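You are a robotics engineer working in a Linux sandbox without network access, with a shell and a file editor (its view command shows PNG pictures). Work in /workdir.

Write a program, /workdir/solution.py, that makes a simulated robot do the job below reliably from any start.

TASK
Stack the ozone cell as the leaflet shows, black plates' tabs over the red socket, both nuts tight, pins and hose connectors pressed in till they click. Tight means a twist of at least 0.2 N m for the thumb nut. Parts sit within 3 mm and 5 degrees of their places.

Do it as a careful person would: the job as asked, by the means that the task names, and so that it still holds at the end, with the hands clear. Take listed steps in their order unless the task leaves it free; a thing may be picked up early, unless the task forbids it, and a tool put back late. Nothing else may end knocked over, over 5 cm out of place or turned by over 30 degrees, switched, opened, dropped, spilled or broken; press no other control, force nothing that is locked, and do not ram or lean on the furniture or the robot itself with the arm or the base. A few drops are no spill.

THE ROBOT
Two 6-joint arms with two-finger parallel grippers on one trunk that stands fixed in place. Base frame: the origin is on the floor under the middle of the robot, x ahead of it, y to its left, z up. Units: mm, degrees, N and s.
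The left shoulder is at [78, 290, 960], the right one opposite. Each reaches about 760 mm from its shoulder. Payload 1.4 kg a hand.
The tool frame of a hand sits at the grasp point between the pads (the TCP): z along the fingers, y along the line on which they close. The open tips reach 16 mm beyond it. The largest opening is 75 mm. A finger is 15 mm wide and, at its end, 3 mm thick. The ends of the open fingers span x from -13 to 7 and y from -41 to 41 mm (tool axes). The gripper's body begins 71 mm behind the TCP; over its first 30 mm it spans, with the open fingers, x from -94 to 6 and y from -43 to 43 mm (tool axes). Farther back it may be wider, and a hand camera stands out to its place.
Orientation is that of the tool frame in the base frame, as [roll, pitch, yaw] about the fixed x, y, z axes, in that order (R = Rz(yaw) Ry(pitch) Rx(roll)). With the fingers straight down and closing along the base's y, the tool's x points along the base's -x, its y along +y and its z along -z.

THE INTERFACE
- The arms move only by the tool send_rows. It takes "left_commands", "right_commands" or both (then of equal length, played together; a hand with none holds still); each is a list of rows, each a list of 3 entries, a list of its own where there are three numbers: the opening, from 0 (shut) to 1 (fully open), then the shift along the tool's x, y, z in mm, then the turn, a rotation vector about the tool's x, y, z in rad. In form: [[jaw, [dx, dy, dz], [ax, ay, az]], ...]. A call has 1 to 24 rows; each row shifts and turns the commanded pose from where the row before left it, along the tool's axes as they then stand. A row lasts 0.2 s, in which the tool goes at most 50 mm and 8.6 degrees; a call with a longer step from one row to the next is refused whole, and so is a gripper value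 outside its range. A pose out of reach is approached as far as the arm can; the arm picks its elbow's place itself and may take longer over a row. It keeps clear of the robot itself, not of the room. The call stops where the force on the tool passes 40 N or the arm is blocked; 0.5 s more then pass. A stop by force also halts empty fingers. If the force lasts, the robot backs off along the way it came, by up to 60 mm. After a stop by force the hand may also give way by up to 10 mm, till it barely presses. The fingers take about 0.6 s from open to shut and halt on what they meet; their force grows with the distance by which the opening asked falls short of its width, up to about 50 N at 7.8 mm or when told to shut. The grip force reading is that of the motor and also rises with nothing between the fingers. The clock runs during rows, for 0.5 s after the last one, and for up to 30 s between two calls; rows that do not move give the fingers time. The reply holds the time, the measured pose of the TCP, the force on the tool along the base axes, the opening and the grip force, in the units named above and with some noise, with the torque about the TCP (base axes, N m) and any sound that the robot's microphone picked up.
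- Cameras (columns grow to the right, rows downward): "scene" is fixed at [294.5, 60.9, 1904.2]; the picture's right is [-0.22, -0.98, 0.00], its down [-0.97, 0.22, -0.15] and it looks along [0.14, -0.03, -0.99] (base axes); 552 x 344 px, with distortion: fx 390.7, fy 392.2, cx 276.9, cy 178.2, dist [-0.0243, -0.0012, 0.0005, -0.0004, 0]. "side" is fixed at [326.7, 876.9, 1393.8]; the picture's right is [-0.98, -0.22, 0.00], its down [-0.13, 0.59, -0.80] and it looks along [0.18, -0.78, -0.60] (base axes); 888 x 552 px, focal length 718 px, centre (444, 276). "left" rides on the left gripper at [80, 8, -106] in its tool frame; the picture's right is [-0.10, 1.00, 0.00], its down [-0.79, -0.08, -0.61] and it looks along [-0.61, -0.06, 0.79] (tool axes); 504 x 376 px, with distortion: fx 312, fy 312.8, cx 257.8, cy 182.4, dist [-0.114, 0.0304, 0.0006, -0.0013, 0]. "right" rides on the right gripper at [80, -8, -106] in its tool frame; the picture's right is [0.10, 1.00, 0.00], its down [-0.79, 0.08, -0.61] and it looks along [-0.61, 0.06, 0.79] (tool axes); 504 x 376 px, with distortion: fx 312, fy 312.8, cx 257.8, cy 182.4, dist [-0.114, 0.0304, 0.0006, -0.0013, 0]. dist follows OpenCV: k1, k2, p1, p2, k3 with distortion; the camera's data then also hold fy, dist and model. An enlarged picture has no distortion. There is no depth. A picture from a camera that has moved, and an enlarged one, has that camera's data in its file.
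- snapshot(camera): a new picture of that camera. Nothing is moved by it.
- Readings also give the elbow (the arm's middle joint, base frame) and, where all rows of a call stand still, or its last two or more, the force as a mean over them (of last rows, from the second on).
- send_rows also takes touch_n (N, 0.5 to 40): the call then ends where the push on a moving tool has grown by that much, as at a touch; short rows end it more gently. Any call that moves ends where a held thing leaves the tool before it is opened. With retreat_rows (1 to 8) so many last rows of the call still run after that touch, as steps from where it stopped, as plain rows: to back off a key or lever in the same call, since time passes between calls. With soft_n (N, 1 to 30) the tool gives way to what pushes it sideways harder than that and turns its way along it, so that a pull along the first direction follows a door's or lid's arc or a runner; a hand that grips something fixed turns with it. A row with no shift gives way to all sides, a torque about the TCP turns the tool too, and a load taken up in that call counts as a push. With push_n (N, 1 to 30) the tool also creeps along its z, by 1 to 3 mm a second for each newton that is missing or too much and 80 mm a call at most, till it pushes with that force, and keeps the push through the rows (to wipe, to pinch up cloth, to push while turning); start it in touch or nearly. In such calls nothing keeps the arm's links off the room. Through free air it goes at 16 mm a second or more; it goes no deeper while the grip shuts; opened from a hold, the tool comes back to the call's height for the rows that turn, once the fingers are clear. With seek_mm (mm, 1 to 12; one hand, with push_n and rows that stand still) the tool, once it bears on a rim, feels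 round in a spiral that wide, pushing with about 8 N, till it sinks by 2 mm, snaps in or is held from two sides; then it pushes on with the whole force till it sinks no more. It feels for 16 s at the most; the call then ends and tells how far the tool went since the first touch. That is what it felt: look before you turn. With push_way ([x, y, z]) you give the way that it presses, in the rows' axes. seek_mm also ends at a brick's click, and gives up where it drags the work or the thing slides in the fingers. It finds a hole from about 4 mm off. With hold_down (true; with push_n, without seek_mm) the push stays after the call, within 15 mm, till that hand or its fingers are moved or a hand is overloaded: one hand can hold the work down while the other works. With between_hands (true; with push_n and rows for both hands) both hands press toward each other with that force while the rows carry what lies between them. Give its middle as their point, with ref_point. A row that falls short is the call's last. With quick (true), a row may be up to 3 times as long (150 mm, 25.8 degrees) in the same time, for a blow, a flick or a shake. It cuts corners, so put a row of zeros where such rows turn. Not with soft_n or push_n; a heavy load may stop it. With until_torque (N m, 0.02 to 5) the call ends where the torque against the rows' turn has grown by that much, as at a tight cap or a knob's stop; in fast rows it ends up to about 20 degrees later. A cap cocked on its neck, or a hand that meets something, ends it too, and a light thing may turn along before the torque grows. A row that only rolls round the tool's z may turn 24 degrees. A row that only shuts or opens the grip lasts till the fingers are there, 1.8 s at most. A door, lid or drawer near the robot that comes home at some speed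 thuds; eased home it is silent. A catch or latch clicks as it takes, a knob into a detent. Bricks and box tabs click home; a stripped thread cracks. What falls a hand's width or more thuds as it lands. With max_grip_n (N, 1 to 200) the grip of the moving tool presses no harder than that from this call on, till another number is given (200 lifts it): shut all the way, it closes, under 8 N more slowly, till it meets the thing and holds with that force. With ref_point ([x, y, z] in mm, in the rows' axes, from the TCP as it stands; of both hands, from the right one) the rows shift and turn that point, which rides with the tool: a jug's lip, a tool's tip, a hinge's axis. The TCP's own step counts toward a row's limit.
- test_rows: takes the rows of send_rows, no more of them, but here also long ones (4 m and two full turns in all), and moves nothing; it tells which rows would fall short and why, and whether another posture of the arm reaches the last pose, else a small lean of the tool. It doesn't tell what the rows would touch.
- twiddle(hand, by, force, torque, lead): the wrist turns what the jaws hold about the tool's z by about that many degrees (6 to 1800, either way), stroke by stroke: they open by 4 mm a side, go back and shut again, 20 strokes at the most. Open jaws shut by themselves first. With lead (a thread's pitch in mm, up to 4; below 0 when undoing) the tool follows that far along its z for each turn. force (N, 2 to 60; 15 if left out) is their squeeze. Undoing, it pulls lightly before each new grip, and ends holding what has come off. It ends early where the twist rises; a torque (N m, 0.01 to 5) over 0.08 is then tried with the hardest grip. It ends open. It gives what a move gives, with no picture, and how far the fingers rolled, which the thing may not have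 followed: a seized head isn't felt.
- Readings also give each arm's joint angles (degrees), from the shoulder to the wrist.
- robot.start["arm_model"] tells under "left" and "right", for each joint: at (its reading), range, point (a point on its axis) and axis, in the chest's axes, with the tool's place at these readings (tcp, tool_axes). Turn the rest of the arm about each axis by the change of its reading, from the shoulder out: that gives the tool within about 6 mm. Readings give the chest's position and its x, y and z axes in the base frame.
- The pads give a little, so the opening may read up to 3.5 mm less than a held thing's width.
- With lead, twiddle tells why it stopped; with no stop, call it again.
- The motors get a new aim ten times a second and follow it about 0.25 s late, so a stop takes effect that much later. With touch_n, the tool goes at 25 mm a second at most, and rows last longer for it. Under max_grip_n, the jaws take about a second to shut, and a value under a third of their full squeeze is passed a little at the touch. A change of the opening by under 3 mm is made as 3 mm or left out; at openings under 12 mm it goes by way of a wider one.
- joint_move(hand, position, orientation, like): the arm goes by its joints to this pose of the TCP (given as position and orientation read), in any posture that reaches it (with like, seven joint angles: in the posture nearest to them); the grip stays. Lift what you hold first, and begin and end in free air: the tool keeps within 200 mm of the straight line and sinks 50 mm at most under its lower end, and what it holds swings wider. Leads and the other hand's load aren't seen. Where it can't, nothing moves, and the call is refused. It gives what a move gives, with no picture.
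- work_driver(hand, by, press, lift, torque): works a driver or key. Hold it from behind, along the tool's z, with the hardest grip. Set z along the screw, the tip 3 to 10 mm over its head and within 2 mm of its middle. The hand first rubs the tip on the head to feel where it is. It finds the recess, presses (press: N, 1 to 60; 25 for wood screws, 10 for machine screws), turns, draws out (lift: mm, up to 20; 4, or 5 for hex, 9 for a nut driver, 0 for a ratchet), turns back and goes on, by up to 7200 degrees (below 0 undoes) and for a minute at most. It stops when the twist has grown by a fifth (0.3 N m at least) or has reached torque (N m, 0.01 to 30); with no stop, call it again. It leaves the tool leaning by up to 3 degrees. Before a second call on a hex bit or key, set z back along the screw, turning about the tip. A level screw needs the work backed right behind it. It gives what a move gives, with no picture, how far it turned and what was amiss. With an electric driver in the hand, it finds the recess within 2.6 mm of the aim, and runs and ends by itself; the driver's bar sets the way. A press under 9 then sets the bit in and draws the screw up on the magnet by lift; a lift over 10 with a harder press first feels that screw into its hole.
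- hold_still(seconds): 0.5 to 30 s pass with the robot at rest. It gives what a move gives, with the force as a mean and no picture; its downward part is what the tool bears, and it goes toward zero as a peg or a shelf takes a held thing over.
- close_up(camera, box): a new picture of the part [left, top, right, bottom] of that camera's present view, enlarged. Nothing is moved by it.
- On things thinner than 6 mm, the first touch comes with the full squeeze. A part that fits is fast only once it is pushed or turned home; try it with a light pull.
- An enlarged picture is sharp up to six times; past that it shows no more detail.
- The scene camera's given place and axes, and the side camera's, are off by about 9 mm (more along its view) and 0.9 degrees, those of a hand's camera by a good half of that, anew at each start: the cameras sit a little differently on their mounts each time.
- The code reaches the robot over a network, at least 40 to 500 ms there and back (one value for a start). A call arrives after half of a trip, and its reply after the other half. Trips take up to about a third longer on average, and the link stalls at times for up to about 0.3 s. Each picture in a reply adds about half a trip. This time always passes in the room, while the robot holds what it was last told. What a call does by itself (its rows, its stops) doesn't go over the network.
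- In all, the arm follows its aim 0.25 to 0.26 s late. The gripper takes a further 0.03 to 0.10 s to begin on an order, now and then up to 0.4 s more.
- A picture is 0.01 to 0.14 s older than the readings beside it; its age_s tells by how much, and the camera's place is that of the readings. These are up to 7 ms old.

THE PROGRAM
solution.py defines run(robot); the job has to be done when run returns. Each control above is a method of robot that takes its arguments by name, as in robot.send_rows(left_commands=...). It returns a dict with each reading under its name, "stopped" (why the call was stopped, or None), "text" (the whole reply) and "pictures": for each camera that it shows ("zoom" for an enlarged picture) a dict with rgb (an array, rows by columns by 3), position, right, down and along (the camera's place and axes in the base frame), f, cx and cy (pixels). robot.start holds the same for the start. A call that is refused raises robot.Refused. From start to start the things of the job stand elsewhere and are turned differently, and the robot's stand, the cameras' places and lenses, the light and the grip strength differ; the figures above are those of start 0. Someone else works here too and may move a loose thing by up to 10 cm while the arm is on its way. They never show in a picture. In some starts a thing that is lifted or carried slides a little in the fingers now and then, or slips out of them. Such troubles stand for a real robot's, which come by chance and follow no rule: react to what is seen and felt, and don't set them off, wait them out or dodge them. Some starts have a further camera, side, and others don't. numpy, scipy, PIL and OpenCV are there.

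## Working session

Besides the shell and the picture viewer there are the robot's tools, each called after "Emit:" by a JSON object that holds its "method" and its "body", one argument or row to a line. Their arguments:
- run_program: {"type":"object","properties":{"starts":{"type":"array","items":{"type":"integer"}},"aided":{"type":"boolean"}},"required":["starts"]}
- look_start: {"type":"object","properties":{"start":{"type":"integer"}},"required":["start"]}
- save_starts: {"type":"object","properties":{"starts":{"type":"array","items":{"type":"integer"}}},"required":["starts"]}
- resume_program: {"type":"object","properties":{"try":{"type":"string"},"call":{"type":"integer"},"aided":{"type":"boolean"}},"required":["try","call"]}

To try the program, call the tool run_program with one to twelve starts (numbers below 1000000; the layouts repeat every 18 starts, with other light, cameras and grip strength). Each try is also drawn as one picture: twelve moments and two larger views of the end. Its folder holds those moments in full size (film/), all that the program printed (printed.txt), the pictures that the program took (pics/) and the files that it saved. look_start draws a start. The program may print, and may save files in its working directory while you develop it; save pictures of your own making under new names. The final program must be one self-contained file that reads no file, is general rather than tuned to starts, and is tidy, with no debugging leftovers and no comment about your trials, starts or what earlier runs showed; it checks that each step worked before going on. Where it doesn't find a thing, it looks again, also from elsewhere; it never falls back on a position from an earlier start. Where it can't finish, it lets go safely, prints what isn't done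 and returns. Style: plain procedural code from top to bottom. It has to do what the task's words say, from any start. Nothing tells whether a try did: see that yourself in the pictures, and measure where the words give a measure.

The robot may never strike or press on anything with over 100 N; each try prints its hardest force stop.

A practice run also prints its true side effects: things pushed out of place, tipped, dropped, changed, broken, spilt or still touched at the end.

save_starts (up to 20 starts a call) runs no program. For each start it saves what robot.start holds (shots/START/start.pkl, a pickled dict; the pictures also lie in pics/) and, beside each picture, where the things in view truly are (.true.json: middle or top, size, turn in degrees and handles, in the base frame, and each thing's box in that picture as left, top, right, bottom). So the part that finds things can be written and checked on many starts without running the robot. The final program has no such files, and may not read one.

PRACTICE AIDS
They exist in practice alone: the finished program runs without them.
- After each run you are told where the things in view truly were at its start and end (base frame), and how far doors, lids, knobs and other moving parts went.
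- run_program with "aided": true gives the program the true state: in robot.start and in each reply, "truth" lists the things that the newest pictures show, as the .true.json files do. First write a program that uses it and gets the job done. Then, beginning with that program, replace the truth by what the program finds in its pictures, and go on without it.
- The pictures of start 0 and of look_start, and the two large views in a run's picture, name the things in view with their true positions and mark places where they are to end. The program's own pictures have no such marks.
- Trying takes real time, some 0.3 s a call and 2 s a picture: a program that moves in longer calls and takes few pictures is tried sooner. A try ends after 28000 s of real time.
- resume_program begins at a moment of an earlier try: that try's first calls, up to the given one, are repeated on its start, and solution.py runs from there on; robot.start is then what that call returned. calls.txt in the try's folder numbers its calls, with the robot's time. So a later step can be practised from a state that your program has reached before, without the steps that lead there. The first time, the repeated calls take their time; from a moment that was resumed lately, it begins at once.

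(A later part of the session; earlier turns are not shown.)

```bash
cd /workdir; cat src/60_planning.py
```

```text
# ---------------------------------------------------------------- room for the hand

def solid_points(s, step=None):
    """The corners of a box or rod; with a step, points all over it."""
    if s[0] == 'box':
        axes = [np.linspace(a, b, 2 + (int((b - a) / step) if step else 0)) for a, b in zip(s[1], s[2])]
        P = np.array(np.meshgrid(*axes)).reshape(3, -1).T
        return P[((P == s[1]) | (P == s[2])).any(1)]
    if s[0] == 'rod':
        heights = np.linspace(s[4], s[5], 2 + (int((s[5] - s[4]) / step) if step else 0))
        return np.concatenate([circle(*s[1:4], z, step or 8)[0] for z in heights])
    return np.zeros((0, 3))


def points_of(shape, step=10):
    return np.concatenate([solid_points(s, step) for s in shape])


def map_cells(P):
    return (P[..., :2] - CORNER) / CELL


def height_maps(but=None):
    """Height of whatever stands on the table, four times over, widened more and more."""
    heights = np.full(CELLS, TABLE, np.float32)
    if 'easel' in S:
        B = things('base')[0]['T']
        inside = cv2.fillConvexPoly(np.zeros(CELLS, np.uint8), map_cells(apply(B, S['easel']))[:, ::-1].astype(np.int32), 1)
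        behind = S['easel'][:, 1].max() - apply(inv(B), level_grid(TABLE)[inside > 0])[:, 1]
        heights[inside > 0] = TABLE + 8 + 1.3 * behind
    solids = [apply(t['T'], solid_points(s)) for t in THINGS if t is not but and t['state'] in ('loose', 'standing', 'set')
              for s in t['shape'] if s[0] in ('box', 'rod')]
    for P in sorted(solids, key=lambda P: P[:, 2].max()):
        cv2.fillConvexPoly(heights, cv2.convexHull(map_cells(P)[:, ::-1].round().astype(np.int32)), float(P[:, 2].max()))
    return np.array([cv2.dilate(heights, cv2.getStructuringElement(cv2.MORPH_ELLIPSE, (n, n))) for n in (3, 7, 11, 19)])


def height_under(maps, level, P):
    cells = map_cells(P).round().astype(int)
    return maps[level, cells[..., 0].clip(0, CELLS[0] - 1), cells[..., 1].clip(0, CELLS[1] - 1)]


# A finger in slices: z, its rear x and its thickness.
SLICES = [(16.5, -8.7, 2.5), (8, -14, 3.5), (0, -19, 4.5), (-7, -23, 5.5), (-14, -27, 6.5), (-23, -32, 11),
          (-32, -38, 15), (-42, -48, 19), (-52, -66, 24), (-62, -90, 25)]


def hand_points(hand, opening, shut=None):
    """Points over the hand, in the tool's axes, and which of them are fingertips."""
    F = np.array([[x, t, z] for z, rear, thick in SLICES for t in (0, thick)
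                  for x in np.linspace(rear, 7, 2 + int((7 - rear) / 11))])
    fingers = [finger(F, side, opening) for side in (-1, 1)]
    if shut is not None:
        fingers += [finger(F[F[:, 2] > -10], side, shut) for side in (-1, 1)]
    camera = apply(pose(ry(-0.657), (80, 8 * SIDE[hand], -106)), points_of([box(-11, 11, -12, 12, -22, 0)], 14))
    body = points_of([box(-94, 6, -43, 43, -101, -71), box(0, 78, -6, 6, -121, -110), rod(-44, 36, -200, -110)], 14)
    P = np.concatenate(fingers + [camera, body])
    return P, P[:, 2] > -20


def headroom(maps, Ts, P, tips):
    """How far points could sink from each pose: keeping just clear, and keeping well clear."""
    W = P @ Ts[:, :3, :3].transpose(0, 2, 1) + Ts[:, None, :3, 3]
    return [(W[..., 2] - height_under(maps, np.where(tips, *levels), W) - np.where(tips, 0, above)).min(1)
            for levels, above in (((0, 2), 4), ((1, 3), 10))]


def strain(hand, Ts):
    """What it costs the arm to take these poses; infinite where it cannot with some play left."""
    q = true_joints(hand, Ts)
    spare = deg(np.minimum(q - JOINT_LOW, JOINT_HIGH - q))
    spare[..., 2] = np.minimum(deg(q[..., 2]) - 30, spare[..., 2])
    cost = (np.maximum([12, 12, 22, 12, 14, 14] - spare, 0) ** 2 / 6).sum(-1)
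    cost = cost + np.maximum(240 - norm((Ts[..., :3, 3] - shoulder(hand))[..., :2], axis=-1), 0)
    return np.where(spare.min(-1) > 5, cost, np.inf)


# ---------------------------------------------------------------- ways to hold the parts

PAD = np.array([[6, 0, 16], [-8.7, 0, 16.8], [-42, 0, -40], [8, 0, -40]])


def pad_point(lean, height):
    """The middle of a leaning pad, so high over its lowest corner."""
    P = PAD @ ry(-lean).T
    level = P[:, 2].max() - height
    cuts = [a + (b - a) * (level - a[2]) / (b[2] - a[2]) for a, b in zip(P, np.roll(P, 1, 0))
            if (a[2] - level) * (b[2] - level) < 0]
    return ry(lean) @ np.mean(cuts, axis=0)


def grip(at, turn, lean, cant, across, height, cost, gap=6.5, frame=np.eye(4), pad=None):
    """A grip across a part: the fingers touch it at the point at, so high over their tips.

    With a positive lean the camera's side of the hand is the lower one. Angles are in degrees.
    """
    R = rz(rad(turn)) @ rx(rad(cant)) @ np.diag([-1.0, 1.0, -1.0]) @ ry(rad(-lean))
    pad = pad_point(rad(lean), height + across / 2 * np.tan(rad(abs(cant)))) if pad is None else pad
    G = pose(R, at - R @ pad)
    lowest = min(apply(G, finger(PAD[:2], side, across))[:, 2].min() for side in (-1, 1))
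    return {'G': frame @ G, 'across': across, 'opening': across + 2 * gap, 'below': max(-lowest, 0), 'cost': cost, 'rough': False}


LEANS = range(-35, 56, 5)
LEVEL = pose(ry(-np.pi / 2))


def lean_cost(lean):
    return abs(lean) / 2 + 3 * max(lean - 40, 0)


def good_grips(kind):
    """Grips that hold a part well enough to fit it."""
    out = []
    if kind in FLAT[1:3]:
        out += [grip([x, 0, 1], turn, lean, cant, 52, 6, lean_cost(lean) + abs(x - 6) / 4 + 3 * abs(cant))
                for turn in (0, 180) for lean in LEANS for x in (-36, -18, 0, 18, 36) for cant in (-5, 0, 5)]
        out += [grip([0, 0, 1], turn, lean, 0, 52, 0.7, 60 + 4 * abs(lean - 3)) for turn in (0, 180) for lean in range(-15, 16, 5)]
    if kind == 'gasket':
        out += [grip([x, y, 2.5], 0, lean, cant, 10, height, lean_cost(lean) + abs(x) / 4 + 3 * abs(cant) + 15 * (height < 3))
                for x in (-24, -12, 0, 12, 24) for y in (-21, 21) for lean in LEANS for cant in (-5, 0, 5)
                for height in (2.2, 6.5)]
    if kind == 'end plate':
        out += [grip([x, 0, 6], 0, lean, cant, 52, 5.7, lean_cost(lean) + abs(x) / 4 + 4 * abs(cant))
                for lean in LEANS for x in (-36, -18, 0, 18, 36) for cant in (-5, 0, 5)]
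        out += [grip([0, 0, 15.5], 90, lean, 0, 58, 3.2, 40 + lean_cost(lean)) for lean in LEANS]
    for gap, extra in ((7, 0), (4, 15)):
        if kind == 'bush':
            out += [grip([0, 0, 6], 0, lean, 0, 18, 5.5, lean_cost(lean) + extra, gap) for lean in LEANS]
        if kind == 'nut':
            out += [grip([0, 0, 11], 0, lean, 0, 26, 8, lean_cost(lean) + extra, gap) for lean in LEANS]
        if kind.endswith('pin'):
            out += [grip([0, 0, 72], 0, lean, 0, 15, 0, 1.5 * abs(lean - 8) + extra, gap, pad=np.array([-2, 0, 6]))
                    for lean in range(-75, 76, 5)]
        if kind == 'connector':
            out += [grip([24, 0, 0], turn, lean, 0, 16, height, abs(45 - abs(lean)) + extra + 6 * (6.7 - height), gap, LEVEL)
                    for turn in (0, 180) for lean in LEANS for height in (6.7, 4.5, 3)]
        if kind == 'standing connector':
            out += [grip([0, 0, 42], 0, lean, 0, 12.8, 6.5, 1.5 * abs(lean - 3) + extra, gap) for lean in LEANS]
    return out


def rough_grips(kind):
    """Grips that only do to take a part out of an awkward place and lay it down elsewhere."""
    out = []
    if kind == 'gasket':
        out += [grip([x, y, 2.5], 90, lean, cant, 29, height, 20 + lean_cost(lean) + 2 * abs(cant) + 15 * (height < 3) + 2 * abs(y), 5)
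                for x in (-60.5, 60.5) for y in (-7, 0, 7) for lean in LEANS for cant in (-10, -5, 0, 5, 10) for height in (2.2, 6.5)]
        out += [grip([x, y, 2.5], 0, lean, cant, 10, 3.5, 90 + lean_cost(lean) + abs(x) / 4 + abs(cant), 5)
                for x in (-20, 0, 20) for y in (-21, 21) for lean in range(-30, 31, 15) for cant in (-45, -35, -25, 25, 35, 45)]
    if kind in ('nut', 'bush'):
        at, across = (11, 26) if kind == 'nut' else (6, 18)
        out += [grip([0, 0, at], 0, lean, cant, across, height, 30 + lean_cost(lean) + abs(cant) - 5 * height, 5.5)
                for lean in LEANS[8:] for cant in (-16, -8, 0, 8, 16) for height in (1.5, 4)]
    if kind == 'connector':
        out += [grip([23.75, y, 0], 90, lean, cant, 47.5, height, 30 + lean_cost(lean) + 3 * (abs(cant) + abs(y)) + 4 * (6 - height), 6, LEVEL)
                for lean in LEANS for cant in (-6, 0, 6) for y in (-3, 0, 3) for height in (6, 3.5)]
        out += [grip([x, 0, 0], turn, lean, 0, across, height, 40 + lean_cost(lean) + 4 * (6 - height), gap, LEVEL)
                for x, across in ((6, 8), (42, 10.5)) for turn in (0, 180) for lean in LEANS[::2] for height in (6, 3) for gap in (3.5, 6)]
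    return [dict(g, rough=True) for g in out]


def grips_for(kind):
    if ('grips', kind) not in S:
        S['grips', kind] = good_grips(kind) + rough_grips(kind)
    return S['grips', kind]


def turns_of(kind):
    """The turns about its z axis that leave a part the same."""
    count = {'gasket': 2, 'end plate': 2, 'black plate': 1, 'grey plate': 1, 'base': 1}.get(kind, 24)
    return np.array([pose(rz(2 * np.pi * k / count)) for k in range(count)])


def rate(hand, kind, grips, spot, maps, taking):
    """For each grip: the cost of taking the part from a spot or leaving it there, the best grip pose, and the drop."""
    G = turns_of(kind)[None] @ np.array([g['G'] for g in grips])[:, None]
    Ts = spot['T'] @ G
    slope = deg(np.arcsin(np.abs(Ts[..., 2, 1]).clip(0, 1)))
    cost = strain(hand, Ts) + (0 if kind in FLAT else np.where(slope < 32, slope, np.inf))
    Ts[..., 2, 3] += spot['rise']
    cost = np.maximum(cost, strain(hand, Ts))
    Ts[..., 2, 3] -= spot['rise']
    if 'host' in spot:
        cost = cost + 1.5 * np.maximum(deg(np.arcsin(-Ts[..., 2, 0].clip(-1, 1))) - 40, 0)
    drop = np.zeros(cost.shape)
    sizes = np.array([(g['opening'], g['across']) for g in grips])
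    for size in np.unique(sizes, axis=0):
        m = (sizes == size).all(1)[:, None] & np.isfinite(cost)
        if m.any():
            narrow, wide = headroom(maps, Ts[m], *hand_points(hand, *size))
            drop[m] = np.maximum(-narrow, 0)
            cost[m] += np.clip(-wide - drop[m], 0, 8) * 2
    if not taking and spot['solid']:
        drop = np.maximum(drop, np.array([g['below'] for g in grips])[:, None])
    if taking:
        cost = np.where(drop <= (0.8 if kind in FLAT else 2.5), cost + 30 * np.maximum(drop - 0.8, 0), np.inf)
    else:
        cost = np.where(drop <= spot['slack'], cost + 1.5 * np.maximum(drop - 6, 0), np.inf)
    i, j = np.arange(len(grips)), cost.argmin(1)
    return cost[i, j], G[i, j], drop[i, j]


# ---------------------------------------------------------------- planning how a part gets to its place

RELAY_COST = 70.0


def spot_at(T, rise=15.0, slack=10.0, solid=False, cost=0.0):
    """A place for a part: how far it is lifted off, how far it may drop onto it, and whether that has a full floor."""
    return {'T': T, 'rise': rise, 'slack': slack, 'solid': solid, 'cost': cost}


def lying(kind):
    """How a part lies on the table, with its middle over the origin."""
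    if kind in PINS:
        return pose(ry(np.pi / 2 - 0.078), (-50, 0, 2.9))
    return pose(ry(np.pi / 2), (-21.5, 0, 8)) if kind == 'connector' else np.eye(4)


def spare_spots(thing, maps):
    """Free places where a part can be laid down to be taken anew."""
    kind, spots = thing['kind'], []
    P = points_of(thing['shape'], 8)
    if kind in FLAT[:3]:
        for rack in things('rack', 'small rack'):
            for y in np.arange(-124.5, 125, 41.5) if rack['kind'] == 'rack' else [0]:
                spots += [spot_at(rack['T'] @ flat(0, y, 17, turn), cost=0) for turn in (0, np.pi)[:1 + (kind != 'gasket')]]
    corners = np.concatenate([apply(t['T'], points_of(t['shape'], 200)) for t in THINGS if t['state'] != 'held'])
    table = cv2.convexHull(corners[:, :2].astype(np.float32))
    lie = lying(kind)
    turns = rad(np.arange(0, {'bush': 1, 'nut': 1, 'gasket': 180, 'end plate': 180}.get(kind, 360), 30))
    B = things('base')[0]['T']
    for x in range(-360, 361, 45):
        for y in range(-160, 241, 40):
            p = apply(B, [x, y, 0])
            if cv2.pointPolygonTest(table, (float(p[0]), float(p[1])), True) > 15:
                spots += [spot_at(flat(p[0], p[1], TABLE, yaw_of(B) + turn) @ lie, cost=10) for turn in turns]
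    return [s for s in spots if height_under(maps, 3, apply(s['T'], P)).max() < apply(s['T'], P)[:, 2].min() + 1.5]


def reachable(hand, spot):
    return 150 < reach_to(hand, spot['T'][:3, 3]) < 780


def plan(thing, goal, T=None, least=0, most=2):
    """The cheapest way to bring a part to the goal, laying it down on the way if need be: cost and first move."""
    kind, maps = thing['kind'], height_maps(thing)
    grips = grips_for(kind)
    own = np.array([g['cost'] for g in grips])
    start = spot_at(thing['T'] if T is None else T, 40 if kind in PINS else 12)

    def rated(spot, taking, among):
        cost, G, drop = np.full((2, len(grips)), np.inf), np.zeros((2, len(grips), 4, 4)), np.zeros((2, len(grips)))
        for k, hand in enumerate(SIDE):
            i = np.flatnonzero(among[k])
            if len(i) and reachable(hand, spot):
                cost[k, i], G[k, i], drop[k, i] = rate(hand, kind, [grips[n] for n in i], spot, maps, taking)
        return cost, G, drop

    def move(spot, there, after):
        total = take[0] + there[0] + own + spot['cost'] + after
        k, i = np.unravel_index(total.argmin(), total.shape)
        return total[k, i], {'hand': list(SIDE)[k], 'grip': dict(grips[i], G=take[1][k, i]), 'spot': spot,
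                             'turned': there[1][k, i], 'drop': there[2][k, i], 'final': spot is goal}

    def cheapest(cost, count):
        return np.isfinite(cost) & (cost <= np.sort(cost, axis=1)[:, [min(count, len(grips) - 1)]])

    everything = np.ones((2, len(grips)), bool)
    take, leave = rated(start, True, everything), rated(goal, False, everything & [not g['rough'] for g in grips])
    best = move(goal, leave, 0.0 if least == 0 else np.inf)
    if best[0] < RELAY_COST + 30 or most == 0 or thing['T'][2, 2] > 0.7 and kind in PLUGS or np.isinf(take[0]).all() or np.isinf(leave[0]).all():
        return best
    spots = spare_spots(thing, maps)
    first = [rated(s, False, cheapest(take[0] + own, 80)) for s in spots]
    last = np.array([(rated(s, True, cheapest(leave[0] + own, 80))[0] + leave[0] + own).min() for s in spots])
    best = min([best] + [move(s, there, RELAY_COST + rest) for s, there, rest in zip(spots, first, last)], key=lambda m: m[0])
    if np.isfinite(best[0]) or most == 1:
        return best
    ends = [n for n in np.argsort(last)[:30] if np.isfinite(last[n])]
    onward = np.min([rated(spots[n], False, everything)[0] + last[n] for n in ends] + [own * everything + np.inf], axis=0)
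    costs = [move(s, there, 0.0)[0] for s, there in zip(spots, first)]
    return min([best] + [move(spots[n], first[n], 2 * RELAY_COST + (rated(spots[n], True, everything)[0] + own + onward).min())
                         for n in np.argsort(costs)[:60]], key=lambda m: m[0])


def plan_drag(thing, way, distance):
    """How fingertips hook behind a flat part to draw it so far along the level direction way: cost and move."""
    T, best = thing['T'], (np.inf, None)
    P = points_of(thing['shape'], 8)
    around, without = height_maps(), height_maps(thing)
    if any((height_under(without, 1, apply(T, P) + way * d) > T[2, 3] + 1.5).any() for d in np.arange(10, distance + 9, 8)):
        return best
    edge = apply(T, [6 * (thing['kind'] in FLAT[1:3]), 0, 0]) - way * 26
    yaw = np.arctan2(-way[1], -way[0])
    for hand in SIDE:
        styles = [(lean, 0, 0, opening) for lean in range(0, 51, 5) for opening in (66, 40)]
        styles += [(lean, aside, roll, 0) for lean in range(30, 66, 5) for aside in (-30, -15, 0, 15, 30) for roll in (-90, 90)]
        for lean, aside, roll, opening in styles:
            R = downward(yaw + rad(aside + roll), rad(lean), yaw + rad(aside))
            points, tips = hand_points(hand, opening)
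            low = points[tips] @ R.T
            floor = low[:, 2].min()
            deep = min(6.0, T[2, 3] - TABLE - 0.9)
            touching = low[low[:, 2] < floor + deep + P[:, 2].max() + 2]
            start = pose(R, edge - way * (8 + (touching @ way).max()) - UP * (floor + deep))
            poses = np.array([shifted(start, way * d) for d in np.linspace(0, distance + 8, 8)])
            cost = strain(hand, poses).max() + lean / 2 + 40 * (opening == 0) + 10 * (opening < 50) + abs(aside)
            if cost < best[0] and headroom(without, poses, points, tips)[0].min() > -0.5 \
                    and headroom(around, poses[:1], points, tips)[0].min() > -0.5:
                best = (cost, {'hand': hand, 'hook': inv(T) @ start, 'opening': opening, 'shift': way * distance})
    return best


def best_move(thing, goal):
    """As plan, but a flat part that lies too far out may be drawn nearer first."""
    best = plan(thing, goal, most=1)
    if best[0] > 60 and thing['kind'] in FLAT:
        T = thing['T']
        rack = [r for r in things('rack') if (np.abs((inv(r['T']) @ T)[:2, 3]) < [40, 170]).all() and T[2, 3] > TABLE + 10]
        way = rack[0]['T'][:3, 1] if rack else T[:3, 1]
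        way = way * np.sign(way @ (np.array([60, 0, 0]) - T[:3, 3]))
        if rack or T[2, 3] < TABLE + 5:
            for distance in (42, 83, 125, 166, 249):
                if rack and abs(apply(inv(rack[0]['T']), T[:3, 3] + way * distance)[1]) > 135:
                    break
                cost, move = plan_drag(thing, way, distance)
                if cost + 40 < best[0]:
                    total = cost + 40 + distance / 10 + plan(thing, goal, shifted(T, way * distance), most=1)[0]
                    best = min(best, (total, move), key=lambda m: m[0])
    return best if np.isfinite(best[0]) else plan(thing, goal)


def goal_of(kind, slot=0, level=0.0):
    """Where a part is to end: slot is +1 on the red socket's side and -1 on the other."""
    host = things('base')[0]
    B = host['T']
    if kind in FLAT:
        spot = spot_at(B @ flat(0, 0, level, np.pi * (kind == 'grey plate')), STUD_Z + 10 - level, min(32, 69 - level), True)
    elif kind == 'bush':
        spot = spot_at(B @ flat(slot * STUD_X, 0, level), STUD_Z + 10 - level, 10)
    elif kind == 'nut':
        spot = spot_at(B @ flat(slot * STUD_X, 0, 82), 26, 0.5)
    elif kind == 'connector':
        host = things('end plate')[0]
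        spot = spot_at(host['T'] @ flat(slot * PORT_X * np.sign(host['T'][:3, 0] @ B[:3, 0]), 0, 10), 36, 0.5)
    else:
        spot = spot_at(B @ flat(slot * SOCKET_X, 0, SOCKET_Z - 4), 60, 0.5)
    return {**spot, 'host': host, 'on host': inv(host['T']) @ spot['T']}
```

```bash
cd /workdir; cat src/70_handling.py src/80_job.py
```

```text
# ---------------------------------------------------------------- getting about

def travel(hand, q):
    """Go to these joints, rising on the way as far as it takes to pass over everything."""
    arm, maps = ARM[hand], height_maps()
    P, tips = hand_points(hand, width(hand))
    if arm['held'] is not None:
        load = apply(arm['held']['grip'], points_of(arm['held']['shape']))
        P, tips = np.r_[P, load], np.r_[tips, np.ones(len(load), bool)]
    heights = np.array([forward(hand, end)[2, 3] for end in (arm['q'], q)])
    for lift in (0, 20, 40, 60, 80, 100, 130, 160, 200, 250):
        up, over = (risen(hand, end, dz) for end, dz in zip((arm['q'], q), np.maximum(heights.min() + lift - heights, 0)))
        way = np.linspace(up, over, int(deg(np.abs(over - up).max()) / 1.5) + 2)
        if headroom(maps, np.array([true_pose(hand, step) for step in way]), P, tips & False)[1].min() > 6:
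            break
    path = []
    for a, b in ((arm['q'], up), (over, q)):
        path.append([*np.linspace(a, b, int(norm((forward(hand, a) - forward(hand, b))[:3, 3]) / 22) + 2)[1:], b])
    play(hand, path[0] + [over] + path[1] + [q])


def park(hand, swing=75):
    """Fold an arm away to its side."""
    q = rad([swing * SIDE[hand], -5, 105, 80, 0, 0])
    if np.abs(ARM[hand]['q'] - q).max() > 0.01:
        travel(hand, q)


def parked(hand):
    return ARM[hand]['q'][0] * SIDE[hand] > rad(70)


def use(hand):
    if not parked(OTHER[hand]):
        park(OTHER[hand])


def viewpoints(hand, target, distance=230):
    """Tool poses from which the hand's camera has the target in full view, the easiest first."""
    maps, way = height_maps(), bearing(hand, target)
    sight = ARM[hand]['mount'][:3, :3] @ unit(np.array([0, -0.15, 1]))
    Ts = []
    for lean in range(0, 61, 15):
        for roll in range(-90, 91, 30):
            R = downward(way + rad(roll), rad(lean), way)
            if (R @ sight)[2] < -0.55:
                Ts.append(pose(R, target - R @ (ARM[hand]['mount'][:3, 3] + sight * distance)))
    Ts = np.array(Ts)
    cost = strain(hand, Ts) + 40 * (Ts[:, :3, :3] @ sight)[:, 2]
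    cost[headroom(maps, Ts, *hand_points(hand, 75))[1] < 25] = np.inf
    return [Ts[i] for i in np.argsort(cost) if np.isfinite(cost[i])]


def learn_arm(hand):
    """Look at the rack and the base from several sides, which tells how the arm truly lies."""
    use(hand)
    jaws(hand, 75)
    base = things('base')[0]['T']
    rack = min(things('rack'), key=lambda r: reach_to(hand, r['T'][:3, 3]))['T']
    targets = [apply(rack, [0, 0, 17]), apply(rack, [0, 0, 17]), apply(base, [0, 0, 30]), apply(base, [0, 0, 30])]
    found, last = 0, None
    for k, target in enumerate(targets):
        views = viewpoints(hand, target, 280 if k == 0 else 230)[:8]
        if not views:
            continue
        last = views[0] if k % 2 == 0 else min(views, key=lambda T: T[:3, 0] @ last[:3, 0])
        travel(hand, joints_for(hand, last))
        pic = photo(hand)
        if found or get_bearings(pic):
            found += len(observe_all(pic))
        dbg('learn', hand, found, deg(offsets(hand)), pic=pic)
    if not found:
        raise Trouble(f'the {hand} camera finds none of the parts')
    ARM[hand]['learnt'] = True


# ---------------------------------------------------------------- taking a part

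def look_at(hand, thing):
    """Find a resting thing from where the hand is."""
    pic = photo(hand)
    observe_all(pic, but=thing)
    if thing['kind'] not in FLAT:
        pic = photo(hand, middle_of(thing['kind'], thing['T']), 130 if thing['kind'] in PINS else 110)
    found = observe(pic, thing, 0.5)
    if not found:
        loosen(thing, np.r_[8, 8, 0, 0, 0, rad(6)])
        found = observe(pic, thing, 0.65)
    dbg('look', thing['kind'], S['last fit'][1:], thing['T'][:3, 3], pic=pic)
    if not found:
        thing['state'] = 'lost'
        raise Trouble(f'the {thing["kind"]} is not where it was')


def slips_of(thing):
    """Ways in which a part may have slid or turned between the fingers."""
    slides = [pose(p=ry(a) @ [r, 0, 0]) for r in (3, 7) for a in np.arange(6) * np.pi / 3]
    if thing['kind'] in PINS:
        return [pose(p=thing['grip'][:3, 2] * r) for r in (3, -3, 7, -7)]
    rolls = [pose(rx(rad(a))) for a in (-12, 12) if thing['kind'] == 'gasket']
    return rolls + [pose(ry(rad(a))) for a in (-8, 8, -18, 18)] + slides


def measure(pic, thing, slips, good):
    """Find how a part sits in the fingers, trying these slips till a good share of its edges fits; True where it shows."""
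    set_screens(pic, thing)
    T0, J = expected(pic, thing)
    prior = np.linalg.inv(J @ S['P'] @ J.T + fit_spread(thing, T0))
    best = (0.0,)
    for slip in [np.eye(4)] + slips:
        start = T0 @ inv(thing['grip']) @ slip @ thing['grip']
        T, share, count, H = fit(pic, thing['shape'], start, prior, spans=(9, 6, 4, 3, 2, 1.5, 1.5), T0=T0)
        miss = twist(inv(T0) @ T)
        best = max(best, (share * (count > 20) - 0.01 * miss @ prior @ miss, share, T, H), key=lambda b: b[0])
        if best[0] > good:
            break
    G = thing['grip']
    if best[0] > 0.4:
        absorb(pic, thing, best[2], best[3] / 2)
        thing['share'] = best[1]
    dbg('held', thing['kind'], best[:2], count, twist(thing['grip'] @ inv(G)) * [1, 1, 1, 57, 57, 57], width(thing['hand']))
    return best[0] > 0.4


def lower_onto(hand, T, height, points, tolerance=1.5):
    """Bring the tool down to T from so high over it; gives how far above T it ends."""
    hover(hand, raised(T, height - 3), 3, points, tolerance, tries=4)
    line(hand, T, 3)
    for _ in range(3):
        short = tool(hand)[2, 3] - T[2, 3]
        if short < 0.8 or short > 6:
            break
        sink(hand, short + 0.3, 1)
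    return tool(hand)[2, 3] - T[2, 3]


def take(thing, move):
    hand, g = move['hand'], move['grip']
    arm = ARM[hand]
    use(hand)
    jaws(hand, g['opening'])
    top = apply(thing['T'], points_of(thing['shape']))[:, 2].max()
    tips = np.concatenate([finger(PAD[:2], side, g['opening']) for side in (-1, 1)])
    height = top - apply(thing['T'] @ g['G'], tips)[:, 2].min() + 4
    travel(hand, risen(hand, joints_for(hand, thing['T'] @ g['G']), height + 25))
    look_at(hand, thing)
    T = thing['T'] @ g['G']
    short = lower_onto(hand, T, height, tips)
    dbg('down', short, (tool(hand) - T)[:3, 3], S['reply'][hand + '_force'])
    if short > 3:
        raise Trouble(f'the fingers do not get down beside the {thing["kind"]}')
    grip = inv(tool(hand)) @ thing['T']
    held = jaws(hand, 0)
    if not 0.6 * g['across'] < held < g['across'] + 3:
        raise Trouble(f'the fingers missed the {thing["kind"]}')
    grip[1, 3] = inv(g['G'])[1, 3]
    thing.update(grip=grip, hand=hand, state='held', across=held, share=1.0, home=thing['T'], move=move)
    set_pose(thing, thing['T'], 0.5, 0.5)
    arm['held'] = thing
    if move['final']:
        spot = move['spot']
        move['place'] = spot['on host'] @ inv(spot['T']) @ same_way(thing['kind'], spot['T'], spot['T'] @ move['turned'] @ grip)


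def lift(hand):
    rise(hand, 12, 3)
    rise(hand, 35 if ARM[hand]['held']['kind'] in PINS else 20)
    still_held(hand)


def still_held(hand):
    if width(hand) < 0.7 * ARM[hand]['held']['across']:
        raise Trouble(f'the {ARM[hand]["held"]["kind"]} has slipped out')


def let_go(hand, opening, T, state):
    """Open the fingers; the part is expected to come to rest at T."""
    thing = ARM[hand]['held']
    jaws(hand, opening)
    set_pose(thing, T, 1.0 if state == 'set' else 4.0, 1.0 if state == 'set' else 4.0)
    thing['state'], ARM[hand]['held'] = state, None


def same_way(kind, T, like):
    """Of the poses that are all one for this part, that nearest to the pose like."""
    return max(T @ turns_of(kind), key=lambda U: np.trace(U[:3, :3].T @ like[:3, :3]))


def lay_down(move):
    hand, g = move['hand'], move['grip']
    thing = ARM[hand]['held']
    T = raised(move['spot']['T'] @ move['turned'], move['drop'] + 0.5)
    travel(hand, risen(hand, joints_for(hand, T), 30))
    still_held(hand)
    look_at_work(hand, True)
    place = same_way(thing['kind'], move['spot']['T'], T @ thing['grip'])
    T = raised(T, raised(place, move['drop'] + 0.5)[2, 3] - (T @ thing['grip'])[2, 3])
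    lower_onto(hand, T, 14, np.zeros((1, 3)), 2.5)
    lying = tool(hand) @ thing['grip']
    let_go(hand, g['opening'], pose(place[:3, :3], np.r_[lying[:2, 3], place[2, 3]]), 'loose')
    rise(hand, 30, 5)


def put_aside(hand):
    """Lay what a hand holds on the nearest free place."""
    thing = ARM[hand]['held']
    maps, g = height_maps(thing), dict(thing['move']['grip'], G=inv(thing['grip']))
    moves = []
    for spot in spare_spots(thing, maps):
        cost, turned, drop = (v[0] for v in rate(hand, thing['kind'], [g], spot, maps, False))
        moves.append((cost + spot['cost'] + norm((spot['T'] - thing['home'])[:3, 3]) / 10,
                      {'hand': hand, 'grip': g, 'spot': spot, 'turned': turned, 'drop': drop}))
    lay_down(min(moves, key=lambda m: m[0])[1])


def drag(thing, move):
    """Hook the fingertips behind a flat part and draw it nearer."""
    hand = move['hand']
    use(hand)
    jaws(hand, move['opening'])
    travel(hand, risen(hand, joints_for(hand, thing['T'] @ move['hook']), 45))
    look_at(hand, thing)
    T = raised(thing['T'] @ move['hook'], -1.5)
    hover(hand, T, 12, np.zeros((1, 3)), 2.0, tries=4)
    sink(hand, tool(hand)[2, 3] - T[2, 3])
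    length = norm(move['shift']) + 8
    for d in np.linspace(0, length, int(length / 22) + 2)[1:]:
        goal = shifted(T, unit(move['shift']) * d)
        line(hand, goal, 4)
        dbg('drag', d, (tool(hand) - goal)[:3, 3], S['reply'][hand + '_force'])
        retrim(hand, 0.7)
    line(hand, shifted(aim(hand), UP * 6 - unit(move['shift']) * 8), 4)
    ARM[hand]['trim'] = np.zeros(6)
    rise(hand, 30)
    set_pose(thing, shifted(thing['T'], move['shift']), 5, 4)
# ---------------------------------------------------------------- the job

STEPS = ([(kind, 0) for kind in ['gasket', 'black plate', 'gasket', 'grey plate'] * 2 + ['gasket', 'end plate']]
         + [('bush', 1), ('bush', -1), ('nut', 1), ('nut', -1), ('red pin', 1), ('black pin', -1),
            ('connector', 1), ('connector', -1)])


def level_for(step):
    return BED_Z + sum(THICK.get(kind, 0) for kind, _ in STEPS[:step])


def choose(step):
    """Which part to use for a step, and its first move. One that lies in front of the next plate goes first."""
    kind, slot = STEPS[step]
    following = [k for k, _ in STEPS[step + 1:] if k in FLAT[1:3]][:1] if kind in FLAT else []
    options = []
    for thing in things(kind, state='loose'):
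        cost, move = best_move(thing, goal_of(kind, slot, level_for(step)))
        in_front = any(norm((t['T'] - thing['T'])[:2, 3]) < 100 for t in things(*following, state='loose'))
        options.append((cost - 100 * in_front - 200 * (thing is S.get('in work')), thing, move))
    if not options or np.isinf(min(o[0] for o in options)):
        raise Trouble(f'no {kind} can be reached')
    return min(options, key=lambda o: o[0])[1:]


def bring(step):
    """Bring a part to its place, by way of other places where one grip does not do; gives the last move."""
    kind, slot = STEPS[step]
    for _ in range(6):
        thing, move = choose(step)
        S['in work'] = thing
        dbg('move', step, kind, thing['T'][:3, 3], move=(thing, move))
        if 'hook' in move:
            drag(thing, move)
            continue
        take(thing, move)
        lift(move['hand'])
        if move['final']:
            (plug_in if kind in PLUGS else onto_the_thread if kind == 'nut' else over_the_studs)(move)
            return thing
        lay_down(move)
    raise Trouble(f'the {kind} does not get to its place')


def do_step(step):
    """Do what is left of a step."""
    kind, slot = STEPS[step]
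    if step not in S['placed']:
        S['placed'][step] = bring(step)
    thing = S['placed'][step]
    if kind == 'nut':
        for nut in [thing] + [t for t in things('nut', state='set') if t is not thing]:
            screw_down(nut)
    if thing['state'] == 'standing':
        press_home(thing, goal_of(kind, slot))


def get_clear(hand):
    """Take a hand up from the work, and put down what it still holds."""
    arm = ARM[hand]
    thing = arm['held']
    placed = any(t is thing for t in S['placed'].values())
    if thing is not None and (placed or width(hand) < 0.7 * thing['across']):
        thing.update(T=thing['home'] if placed else tool(hand) @ thing['grip'], state='standing' if placed else 'lost')
        arm['held'] = None
    if arm['held'] is None and arm['jaw'] == 0 and width(hand) > 4:
        jaws(hand, width(hand) + 10)
    arm.update(trim=np.zeros(6), push=np.zeros(6))
    if not parked(hand):
        rise(hand, 60)
    if arm['held'] is not None:
        put_aside(hand)


def recover(count):
    """After a mishap: get the hands clear and look at everything again."""
    for hand in SIDE:
        for _ in range(3):
            try:
                get_clear(hand)
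                break
            except Trouble as trouble:
                dbg('TROUBLE clearing', trouble)
    survey(110 if count % 2 else 135)


def attempt(action, *arguments):
    """Do something, and start it anew after each mishap, a few times over."""
    for count in range(6):
        try:
            if count:
                recover(count)
            return action(*arguments)
        except Trouble as trouble:
            print('Trying again:', trouble)
            dbg('TROUBLE', trouble)
    raise Trouble('too many mishaps in a row')


def look_round():
    if not things('base'):
        survey()
    if not things('base') or not things('rack'):
        raise Trouble('the cell base and the racks are not found')
    for hand in SIDE:
        if not ARM[hand]['learnt']:
            learn_arm(hand)


def run(robot):
    begin(robot)
    done = 0
    try:
        attempt(look_round)
        for step in range(len(STEPS)):
            attempt(do_step, step)
            done += 1
    except (Trouble, robot.Refused) as trouble:
        print(f'Stopped: {trouble}. Not done:', ', '.join(kind for kind, _ in STEPS[done:]))
    for hand in SIDE:
        try:
            get_clear(hand)
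            park(hand)
        except (Trouble, robot.Refused) as trouble:
            print(f'The {hand} hand is not clear:', trouble)
```

```bash
cd /workdir; cat src/75_fitting.py src/77_plugs.py
```

```text
# ---------------------------------------------------------------- putting parts in their places

LEDGE_Z = 77.0


def base_pose():
    return things('base')[0]['T']


def height_of(T):
    return (inv(base_pose()) @ T)[2, 3]


def held_height(hand):
    return height_of(tool(hand) @ ARM[hand]['held']['grip'])


def place_for(move):
    return move['spot']['host']['T'] @ move['place']


def tool_over(move, z, dx=0.0, dy=0.0, turn=0.0):
    """The tool pose that holds the part over its place at height z, shifted along the base's axes and turned."""
    T = place_for(move)
    T = shifted(T, base_pose()[:3, :3] @ [dx, dy, z - height_of(T)]) @ pose(rz(turn))
    return T @ inv(ARM[move['hand']]['held']['grip'])


def look_at_work(hand, slipped=False):
    """Find the base and the part in the fingers; True where the part shows."""
    thing = ARM[hand]['held']
    loosen(thing, np.r_[0.4, 0.1, 0.4, rad([0.3, 1, 0.3])])
    if slipped:
        loosen(thing, [3, 0.7, 3, 0.15 if thing['kind'] == 'gasket' else 0.03, 0.1, 0.02])
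    pic = photo(hand)
    seen = observe_all(pic)
    dbg('base', [t['kind'] for t in seen], S['last fit'][1:], deg(offsets(hand)), pic=pic)
    motion_of(thing)
    if thing['kind'] in PINS and slipped:
        pic = photo(hand, thing['T'][:3, 3], 40)
        measure(pic, thing, [pose(ry(rad(a))) for a in np.arange(-12, 12.1, 2)], 1.0)
        dbg('tip', pic=pic)
    if thing['kind'] not in FLAT:
        pic = photo(hand, middle_of(thing['kind'], thing['T']), 105 if thing['kind'] in PINS else 70)
    found = measure(pic, thing, slips_of(thing) * slipped, min(0.9, thing['share'] - 0.04))
    dbg('near', pic=pic)
    return found


def view_of_place(move, z):
    """A tool pose near the one over the place from which the camera sees the base past the part."""
    hand, over = move['hand'], tool_over(move, z)
    if ARM[hand]['held']['kind'] in FLAT:
        return ([T for T in (tool_over(move, z, 0, dy) for dy in (50, -50)) if np.isfinite(strain(hand, T))] + [over])[0]
    mount, maps = ARM[hand]['mount'], height_maps()
    back = -unit((over @ mount)[:3, 2] * [1, 1, 0])
    target = apply(base_pose(), [0.6 * (inv(base_pose()) @ place_for(move))[0, 3], 0, 60])
    excess = max(deg(np.arcsin(-over[2, 0])) - 30, 0)
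    ways = [(d, up, a) for d in range(0, 151, 30) for up in (0, 25) for a in np.arange(0, excess + 1, 10)]
    views = np.array([shifted(over @ pose(ry(rad(a))), back * d + UP * up) for d, up, a in ways])
    rows = np.array([pixels(ARM[hand]['lens'], apply(inv(T @ mount), target))[1] for T in views])
    room = headroom(maps, views, *hand_points(hand, width(hand)))[1]
    cost = np.maximum(70 - rows, 0) + np.array(ways) @ [0.07, 0.04, -0.5] + strain(hand, views) / 5 + 1000 * (room < 5)
    return views[cost.argmin()]


def bring_over(move, z):
    """Carry the held part to height z over its place, and look at both on the way."""
    hand = move['hand']
    thing = ARM[hand]['held']
    view = view_of_place(move, z)
    travel(hand, joints_for(hand, view))
    hover(hand, view, 0, np.zeros((1, 3)), 99, tries=1)
    still_held(hand)
    if not look_at_work(hand, True):
        raise Trouble(f'the {thing["kind"]} does not show in the fingers')
    if thing['kind'] not in FLAT:
        line(hand, tool_over(move, z), 15)


def off_place(move, q):
    """How far the held part is from its place along the base's x and y, at these joint readings."""
    T = true_pose(move['hand'], q) @ ARM[move['hand']]['held']['grip']
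    return (T - place_for(move))[:3, 3] @ base_pose()[:3, :2]


def likeliest(move, misses, capture):
    """Where to try next, by the spread of the estimate and by the tries that bore on a rim."""
    host = move['spot']['host']
    J = motion_of(ARM[move['hand']]['held']) - carried(motion_of(host), (place_for(move) - host['T'])[:3, 3])
    J = base_pose()[:3, :2].T @ J[:3]
    grid = np.mgrid[-7:7.1:0.25, -7:7.1:0.25].transpose(1, 2, 0)
    chance = (1 + (grid @ np.linalg.inv(J @ S['P'] @ J.T + 0.6 * np.eye(2)) * grid).sum(-1) / 4) ** -3
    for q in misses:
        chance *= 1 - 0.9 * np.exp(-(norm(grid - off_place(move, q), axis=-1) / capture) ** 4)
    return grid.reshape(-1, 2)[cv2.GaussianBlur(chance, (0, 0), 2.4 * capture).argmax()]


def push_on(move, forces):
    """Press the held part down harder and harder and follow it as it sinks; True where it snaps in."""
    hand, before = move['hand'], S['snaps']
    tip, offset = ARM[hand]['held']['grip'][:3, 3], off_place(move, read_joints(hand))
    try:
        for force in [*forces, 0]:
            force *= S['snaps'] == before
            bear_down(hand, joints_for(hand, tool_over(move, held_height(hand), *offset)), force, tip)
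            dbg('push', force, where(hand))
            if force == 0:
                break
    except Stopped:
        still_held(hand)
    return S['snaps'] > before


def enter(move, mouth, depth, capture, forces=()):
    """Lower the held part by depth past the height mouth, trying round about where it bears on a rim."""
    hand = move['hand']
    thing = ARM[hand]['held']
    large = thing['kind'] in FLAT
    points = apply(thing['grip'], [[-STUD_X, 0, 0], [STUD_X, 0, 0]] if large else [[0, 0, 0]])
    misses = []
    for k in range(12):
        dx, dy = likeliest(move, misses, capture)
        miss = hover(hand, tool_over(move, mouth, dx, dy), 7 if large else 5, points, 0.5 if large else 0.35)
        if miss > 3:
            raise Trouble('the arm does not come to rest where it should')
        sink(hand, held_height(hand) - mouth + (4 if forces else depth + 6))
        dbg('land', k, dx, dy, miss, where(hand), width(hand))
        misses.append(read_joints(hand))
        start = held_height(hand) if forces else mouth
        if forces:
            push_on(move, forces)
        still_held(hand)
        if held_height(hand) < max(start, mouth - 3) - depth:
            return
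        if large or k % 3 == 0:
            look_at_work(hand, large or k > 0)
        if not large:
            absorb_touch(thing, mouth)
        dbg('  at', where(hand))
        play(hand, [swung(hand, joints_for(hand, tool_over(move, mouth)), 8)] * 3, pace=0.3)
    raise Trouble(f'the {thing["kind"]} does not go into its place')


def over_the_studs(move):
    """Thread a flat part or a bush over the studs and let it go on the stack."""
    hand = move['hand']
    thing = ARM[hand]['held']
    bring_over(move, STUD_Z + 18)
    enter(move, STUD_Z, 6, 1.4)
    for dx, dy, turn in ((0, 0, 0), (0, 3, 0), (0, -3, 0), (3, 0, 0), (-3, 0, 0), (0, 0, 2), (0, 0, -2)):
        line(hand, tool_over(move, LEDGE_Z + 5, dx, dy, rad(turn)), 4)
        line(hand, tool_over(move, max(LEDGE_Z - 12, move['place'][2, 3]), dx, dy, rad(turn)), 4)
        dbg('ledge', dx, dy, turn, held_height(hand), S['reply'][hand + '_force'])
        if held_height(hand) < LEDGE_Z - 3:
            break
    else:
        raise Trouble(f'the {thing["kind"]} sticks on the studs')
    line(hand, tool_over(move, move['place'][2, 3] + move['drop'] + 1), 4)
    dbg('low', move['place'][2, 3], held_height(hand), S['reply'][hand + '_force'], width(hand))
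    let_go(hand, move['grip']['opening'], base_pose() @ move['place'], 'set')
    rise(hand, 40)
    pic = photo(hand)
    observe_all(pic)
    set_pose(thing, thing['T'], 1.5, 1.5, np.r_[4, rad([3, 3])])
    share = observe(pic, thing)
    dbg('set', share, twist(inv(base_pose() @ move['place']) @ thing['T']) * [1, 1, 1, 57, 57, 57], pic=pic)


# ---------------------------------------------------------------- the thumb nuts

NUT_START, NUT_END, NUT_OPENING = 84.0, 78.0, 42.0
TIGHT = 0.2


def onto_the_thread(move):
    """Slip a nut over its stud, down to where its thread begins."""
    hand = move['hand']
    bring_over(move, STUD_Z + 14)
    enter(move, STUD_Z, 4, 1.1)
    line(hand, tool_over(move, NUT_START - 4), 3)
    dbg('low', held_height(hand), S['reply'][hand + '_force'])
    let_go(hand, NUT_OPENING, base_pose() @ flat(*move['place'][:2, 3], NUT_START), 'set')
    rise(hand, 30)


def longest_stroke(nut):
    """The hand, the grip and the turn of the longest easy clockwise stroke."""
    maps, turns, best = height_maps(nut), turns_of('nut'), (-np.inf,)
    for hand in SIDE:
        for lean in range(-30, 41, 5):
            G = turns @ grip([0, 0, 11], 0, lean, 0, 26, 9.5, 0)['G']
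            Ts = nut['T'] @ G
            easy = (strain(hand, Ts) < 12) & (headroom(maps, Ts, *hand_points(hand, NUT_OPENING))[0] > 5)
            for j in range(len(turns)):
                n = min(int(np.argmin(np.roll(easy[::-1], j + 1))) - 1, 12)
                best = max(best, (n - abs(lean) / 6, hand, G[j], rad(15 * n)), key=lambda b: b[0])
    if best[3] < rad(40):
        raise Trouble('there is no room to turn the nut')
    return best[1:]


def turn_to(hand, nut, G, start, end, step, **options):
    """Turn the hand about the nut's axis, clockwise from one angle to another."""
    angles = np.r_[np.linspace(start, end, int(abs(end - start) / step) + 2)[1:], end]
    play(hand, [joints_for(hand, nut['T'] @ pose(rz(-a)) @ G) for a in angles], **options)


def turned_by(hand, nut, G):
    return np.pi / 2 - wrap(yaw_of(inv(nut['T']) @ tool(hand) @ inv(G)) + np.pi / 2)


def proves_tight(hand, nut, G):
    """Turn on by little steps; True where the twist rises to twice what is asked."""
    start, twists = turned_by(hand, nut, G), [0.0]
    for angle in start + rad(np.arange(2, 10, 1.5)):
        turn_to(hand, nut, G, angle, angle, 1)
        twists.append(S['reply'][hand + '_moment'][2])
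        dbg('twist', deg(angle - start), deg(turned_by(hand, nut, G) - start), twists[-1])
        if min(twists[-2:]) > 0.3 and twists[-1] > 2 * TIGHT:
            return True
    return False


def screw_down(nut):
    """Turn a nut stroke by stroke till it is tight; gives by how many turns it went."""
    hand, G, stroke = longest_stroke(nut)
    use(hand)
    jaws(hand, NUT_OPENING)
    travel(hand, risen(hand, joints_for(hand, nut['T'] @ G), 40))
    observe_all(photo(hand))
    lower_onto(hand, nut['T'] @ G, 25, np.zeros((1, 3)))
    turns = 0.0
    for _ in range(int(8 * 2 * np.pi / stroke)):
        if not 21 < jaws(hand, 0) < 29:
            raise Trouble('the fingers missed the nut')
        # The aim lies a little low, which presses the nut onto its thread.
        nut['T'], tight = raised(nut['T'], -3), False
        try:
            turn_to(hand, nut, G, 0, stroke, rad(6.5 if turns < 5 else 4.5), until_torque=0.3)
        except Stopped:
            tight = proves_tight(hand, nut, G)
        done = turned_by(hand, nut, G)
        dbg('stroke', turns, deg(done), (inv(nut['T']) @ tool(hand) @ inv(G))[:3, 3], S['reply'][hand + '_force'])
        turns += done / (2 * np.pi)
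        nut['T'] = raised(nut['T'], 3 - done / (2 * np.pi))
        turn_to(hand, nut, G, done, done, 1)
        jaws(hand, NUT_OPENING)
        if tight:
            rise(hand, 35)
            return turns
        turn_to(hand, nut, G, done, 0, rad(6.5))
        retrim(hand, 0.5)
    raise Trouble('the nut does not get tight')
# ---------------------------------------------------------------- pins and hose connectors

TAB_Z = {'red pin': 44.5, 'black pin': 51.3}
PRESS = (4, 8, 11, 14, 17, 20, 23, 26, 29)


def lean_of(hand):
    return deg(np.arccos(-tool(hand)[2, 2]))


def peck(move, high, low, enough):
    """Dip the held part from one height to another, round about its place, till it gets below enough."""
    hand = move['hand']
    about = [heading(a)[:2] * r for r in (1.5, 3) for a in rad([0, 120, 240, 180, 300, 60])]
    for dx, dy in [(0, 0), (0, 0)] + about:
        if held_height(hand) < enough:
            break
        line(hand, tool_over(move, high, dx, dy), 3)
        dbg(' up', dx, dy, where(hand))
        line(hand, tool_over(move, low, dx, dy), 2)
        dbg('peck', where(hand), true_of(hand))
        still_held(hand)
    return held_height(hand) < enough


def leave_plug(move, snapped):
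    """Let go of a plug that is home or stands in its hole."""
    hand = move['hand']
    thing = ARM[hand]['held']
    T = place_for(move)
    T = raised(T, home_height(move) + (0 if snapped else 1 if thing['kind'] in PINS else 3) - height_of(T))
    let_go(hand, move['grip']['opening'], T, 'set' if snapped else 'standing')
    unsettle(1.0, 0.3)
    rise(hand, 40, 5)
    dbg('left', snapped, T[:3, 3], true_of(hand, thing))


def home_height(move):
    return SOCKET_Z - 12 if ARM[move['hand']]['held']['kind'] in PINS else height_of(move['spot']['host']['T']) + 4


def plug_in(move):
    """Put a pin or a connector into its hole. A hand that leans far cannot press hard and leaves it standing there."""
    hand = move['hand']
    thing = ARM[hand]['held']
    bring_over(move, STUD_Z + 12)
    dbg('over', where(hand), true_of(hand))
    upright, before = lean_of(hand) < 37, S['snaps']
    if thing['kind'] in PINS:
        enter(move, TAB_Z[thing['kind']], 4, 2.8)
        if not peck(move, TAB_Z[thing['kind']] - 3, SOCKET_Z - 2, SOCKET_Z + 3):
            raise Trouble('the pin does not pass the tabs')
        if not peck(move, SOCKET_Z + 4, SOCKET_Z - 10, SOCKET_Z - 2.5):
            raise Trouble('the pin does not find its socket')
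    else:
        enter(move, home_height(move) + 14, 3.5, 1.2, (3, 6, 8))
    if S['snaps'] == before:
        push_on(move, PRESS if upright else PRESS[:3] if thing['kind'] in PINS else (6, 10, 12, 14))
    leave_plug(move, S['snaps'] > before)


def press_home(thing, goal):
    """Take a plug that stands in its hole with an upright hand and press it in."""
    grips, maps = grips_for('standing ' + thing['kind']), height_maps(thing)
    options = []
    for hand in SIDE:
        cost, G, _ = rate(hand, thing['kind'], grips, spot_at(thing['T'], 30), maps, True)
        options += [(c + g['cost'], hand, dict(g, G=turned)) for c, g, turned in zip(cost, grips, G)]
    cost, hand, g = min(options, key=lambda o: o[0])
    if np.isinf(cost):
        raise Trouble(f'no hand can press the {thing["kind"]} home')
    move = {'hand': hand, 'grip': g, 'spot': goal, 'turned': inv(goal['T']) @ thing['T'] @ g['G'], 'final': True}
    dbg('press', thing['kind'], cost, move=(thing, dict(move, drop=0)))
    set_pose(thing, thing['T'], 1.5, 1.0, np.r_[2, rad([1, 1])])
    before = S['snaps']
    take(thing, move)
    dbg('gripped', where(hand), true_of(hand))
    leave_plug(move, push_on(move, PRESS) or S['snaps'] > before)
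    if thing['state'] != 'set':
        raise Trouble(f'the {thing["kind"]} has not clicked')
```

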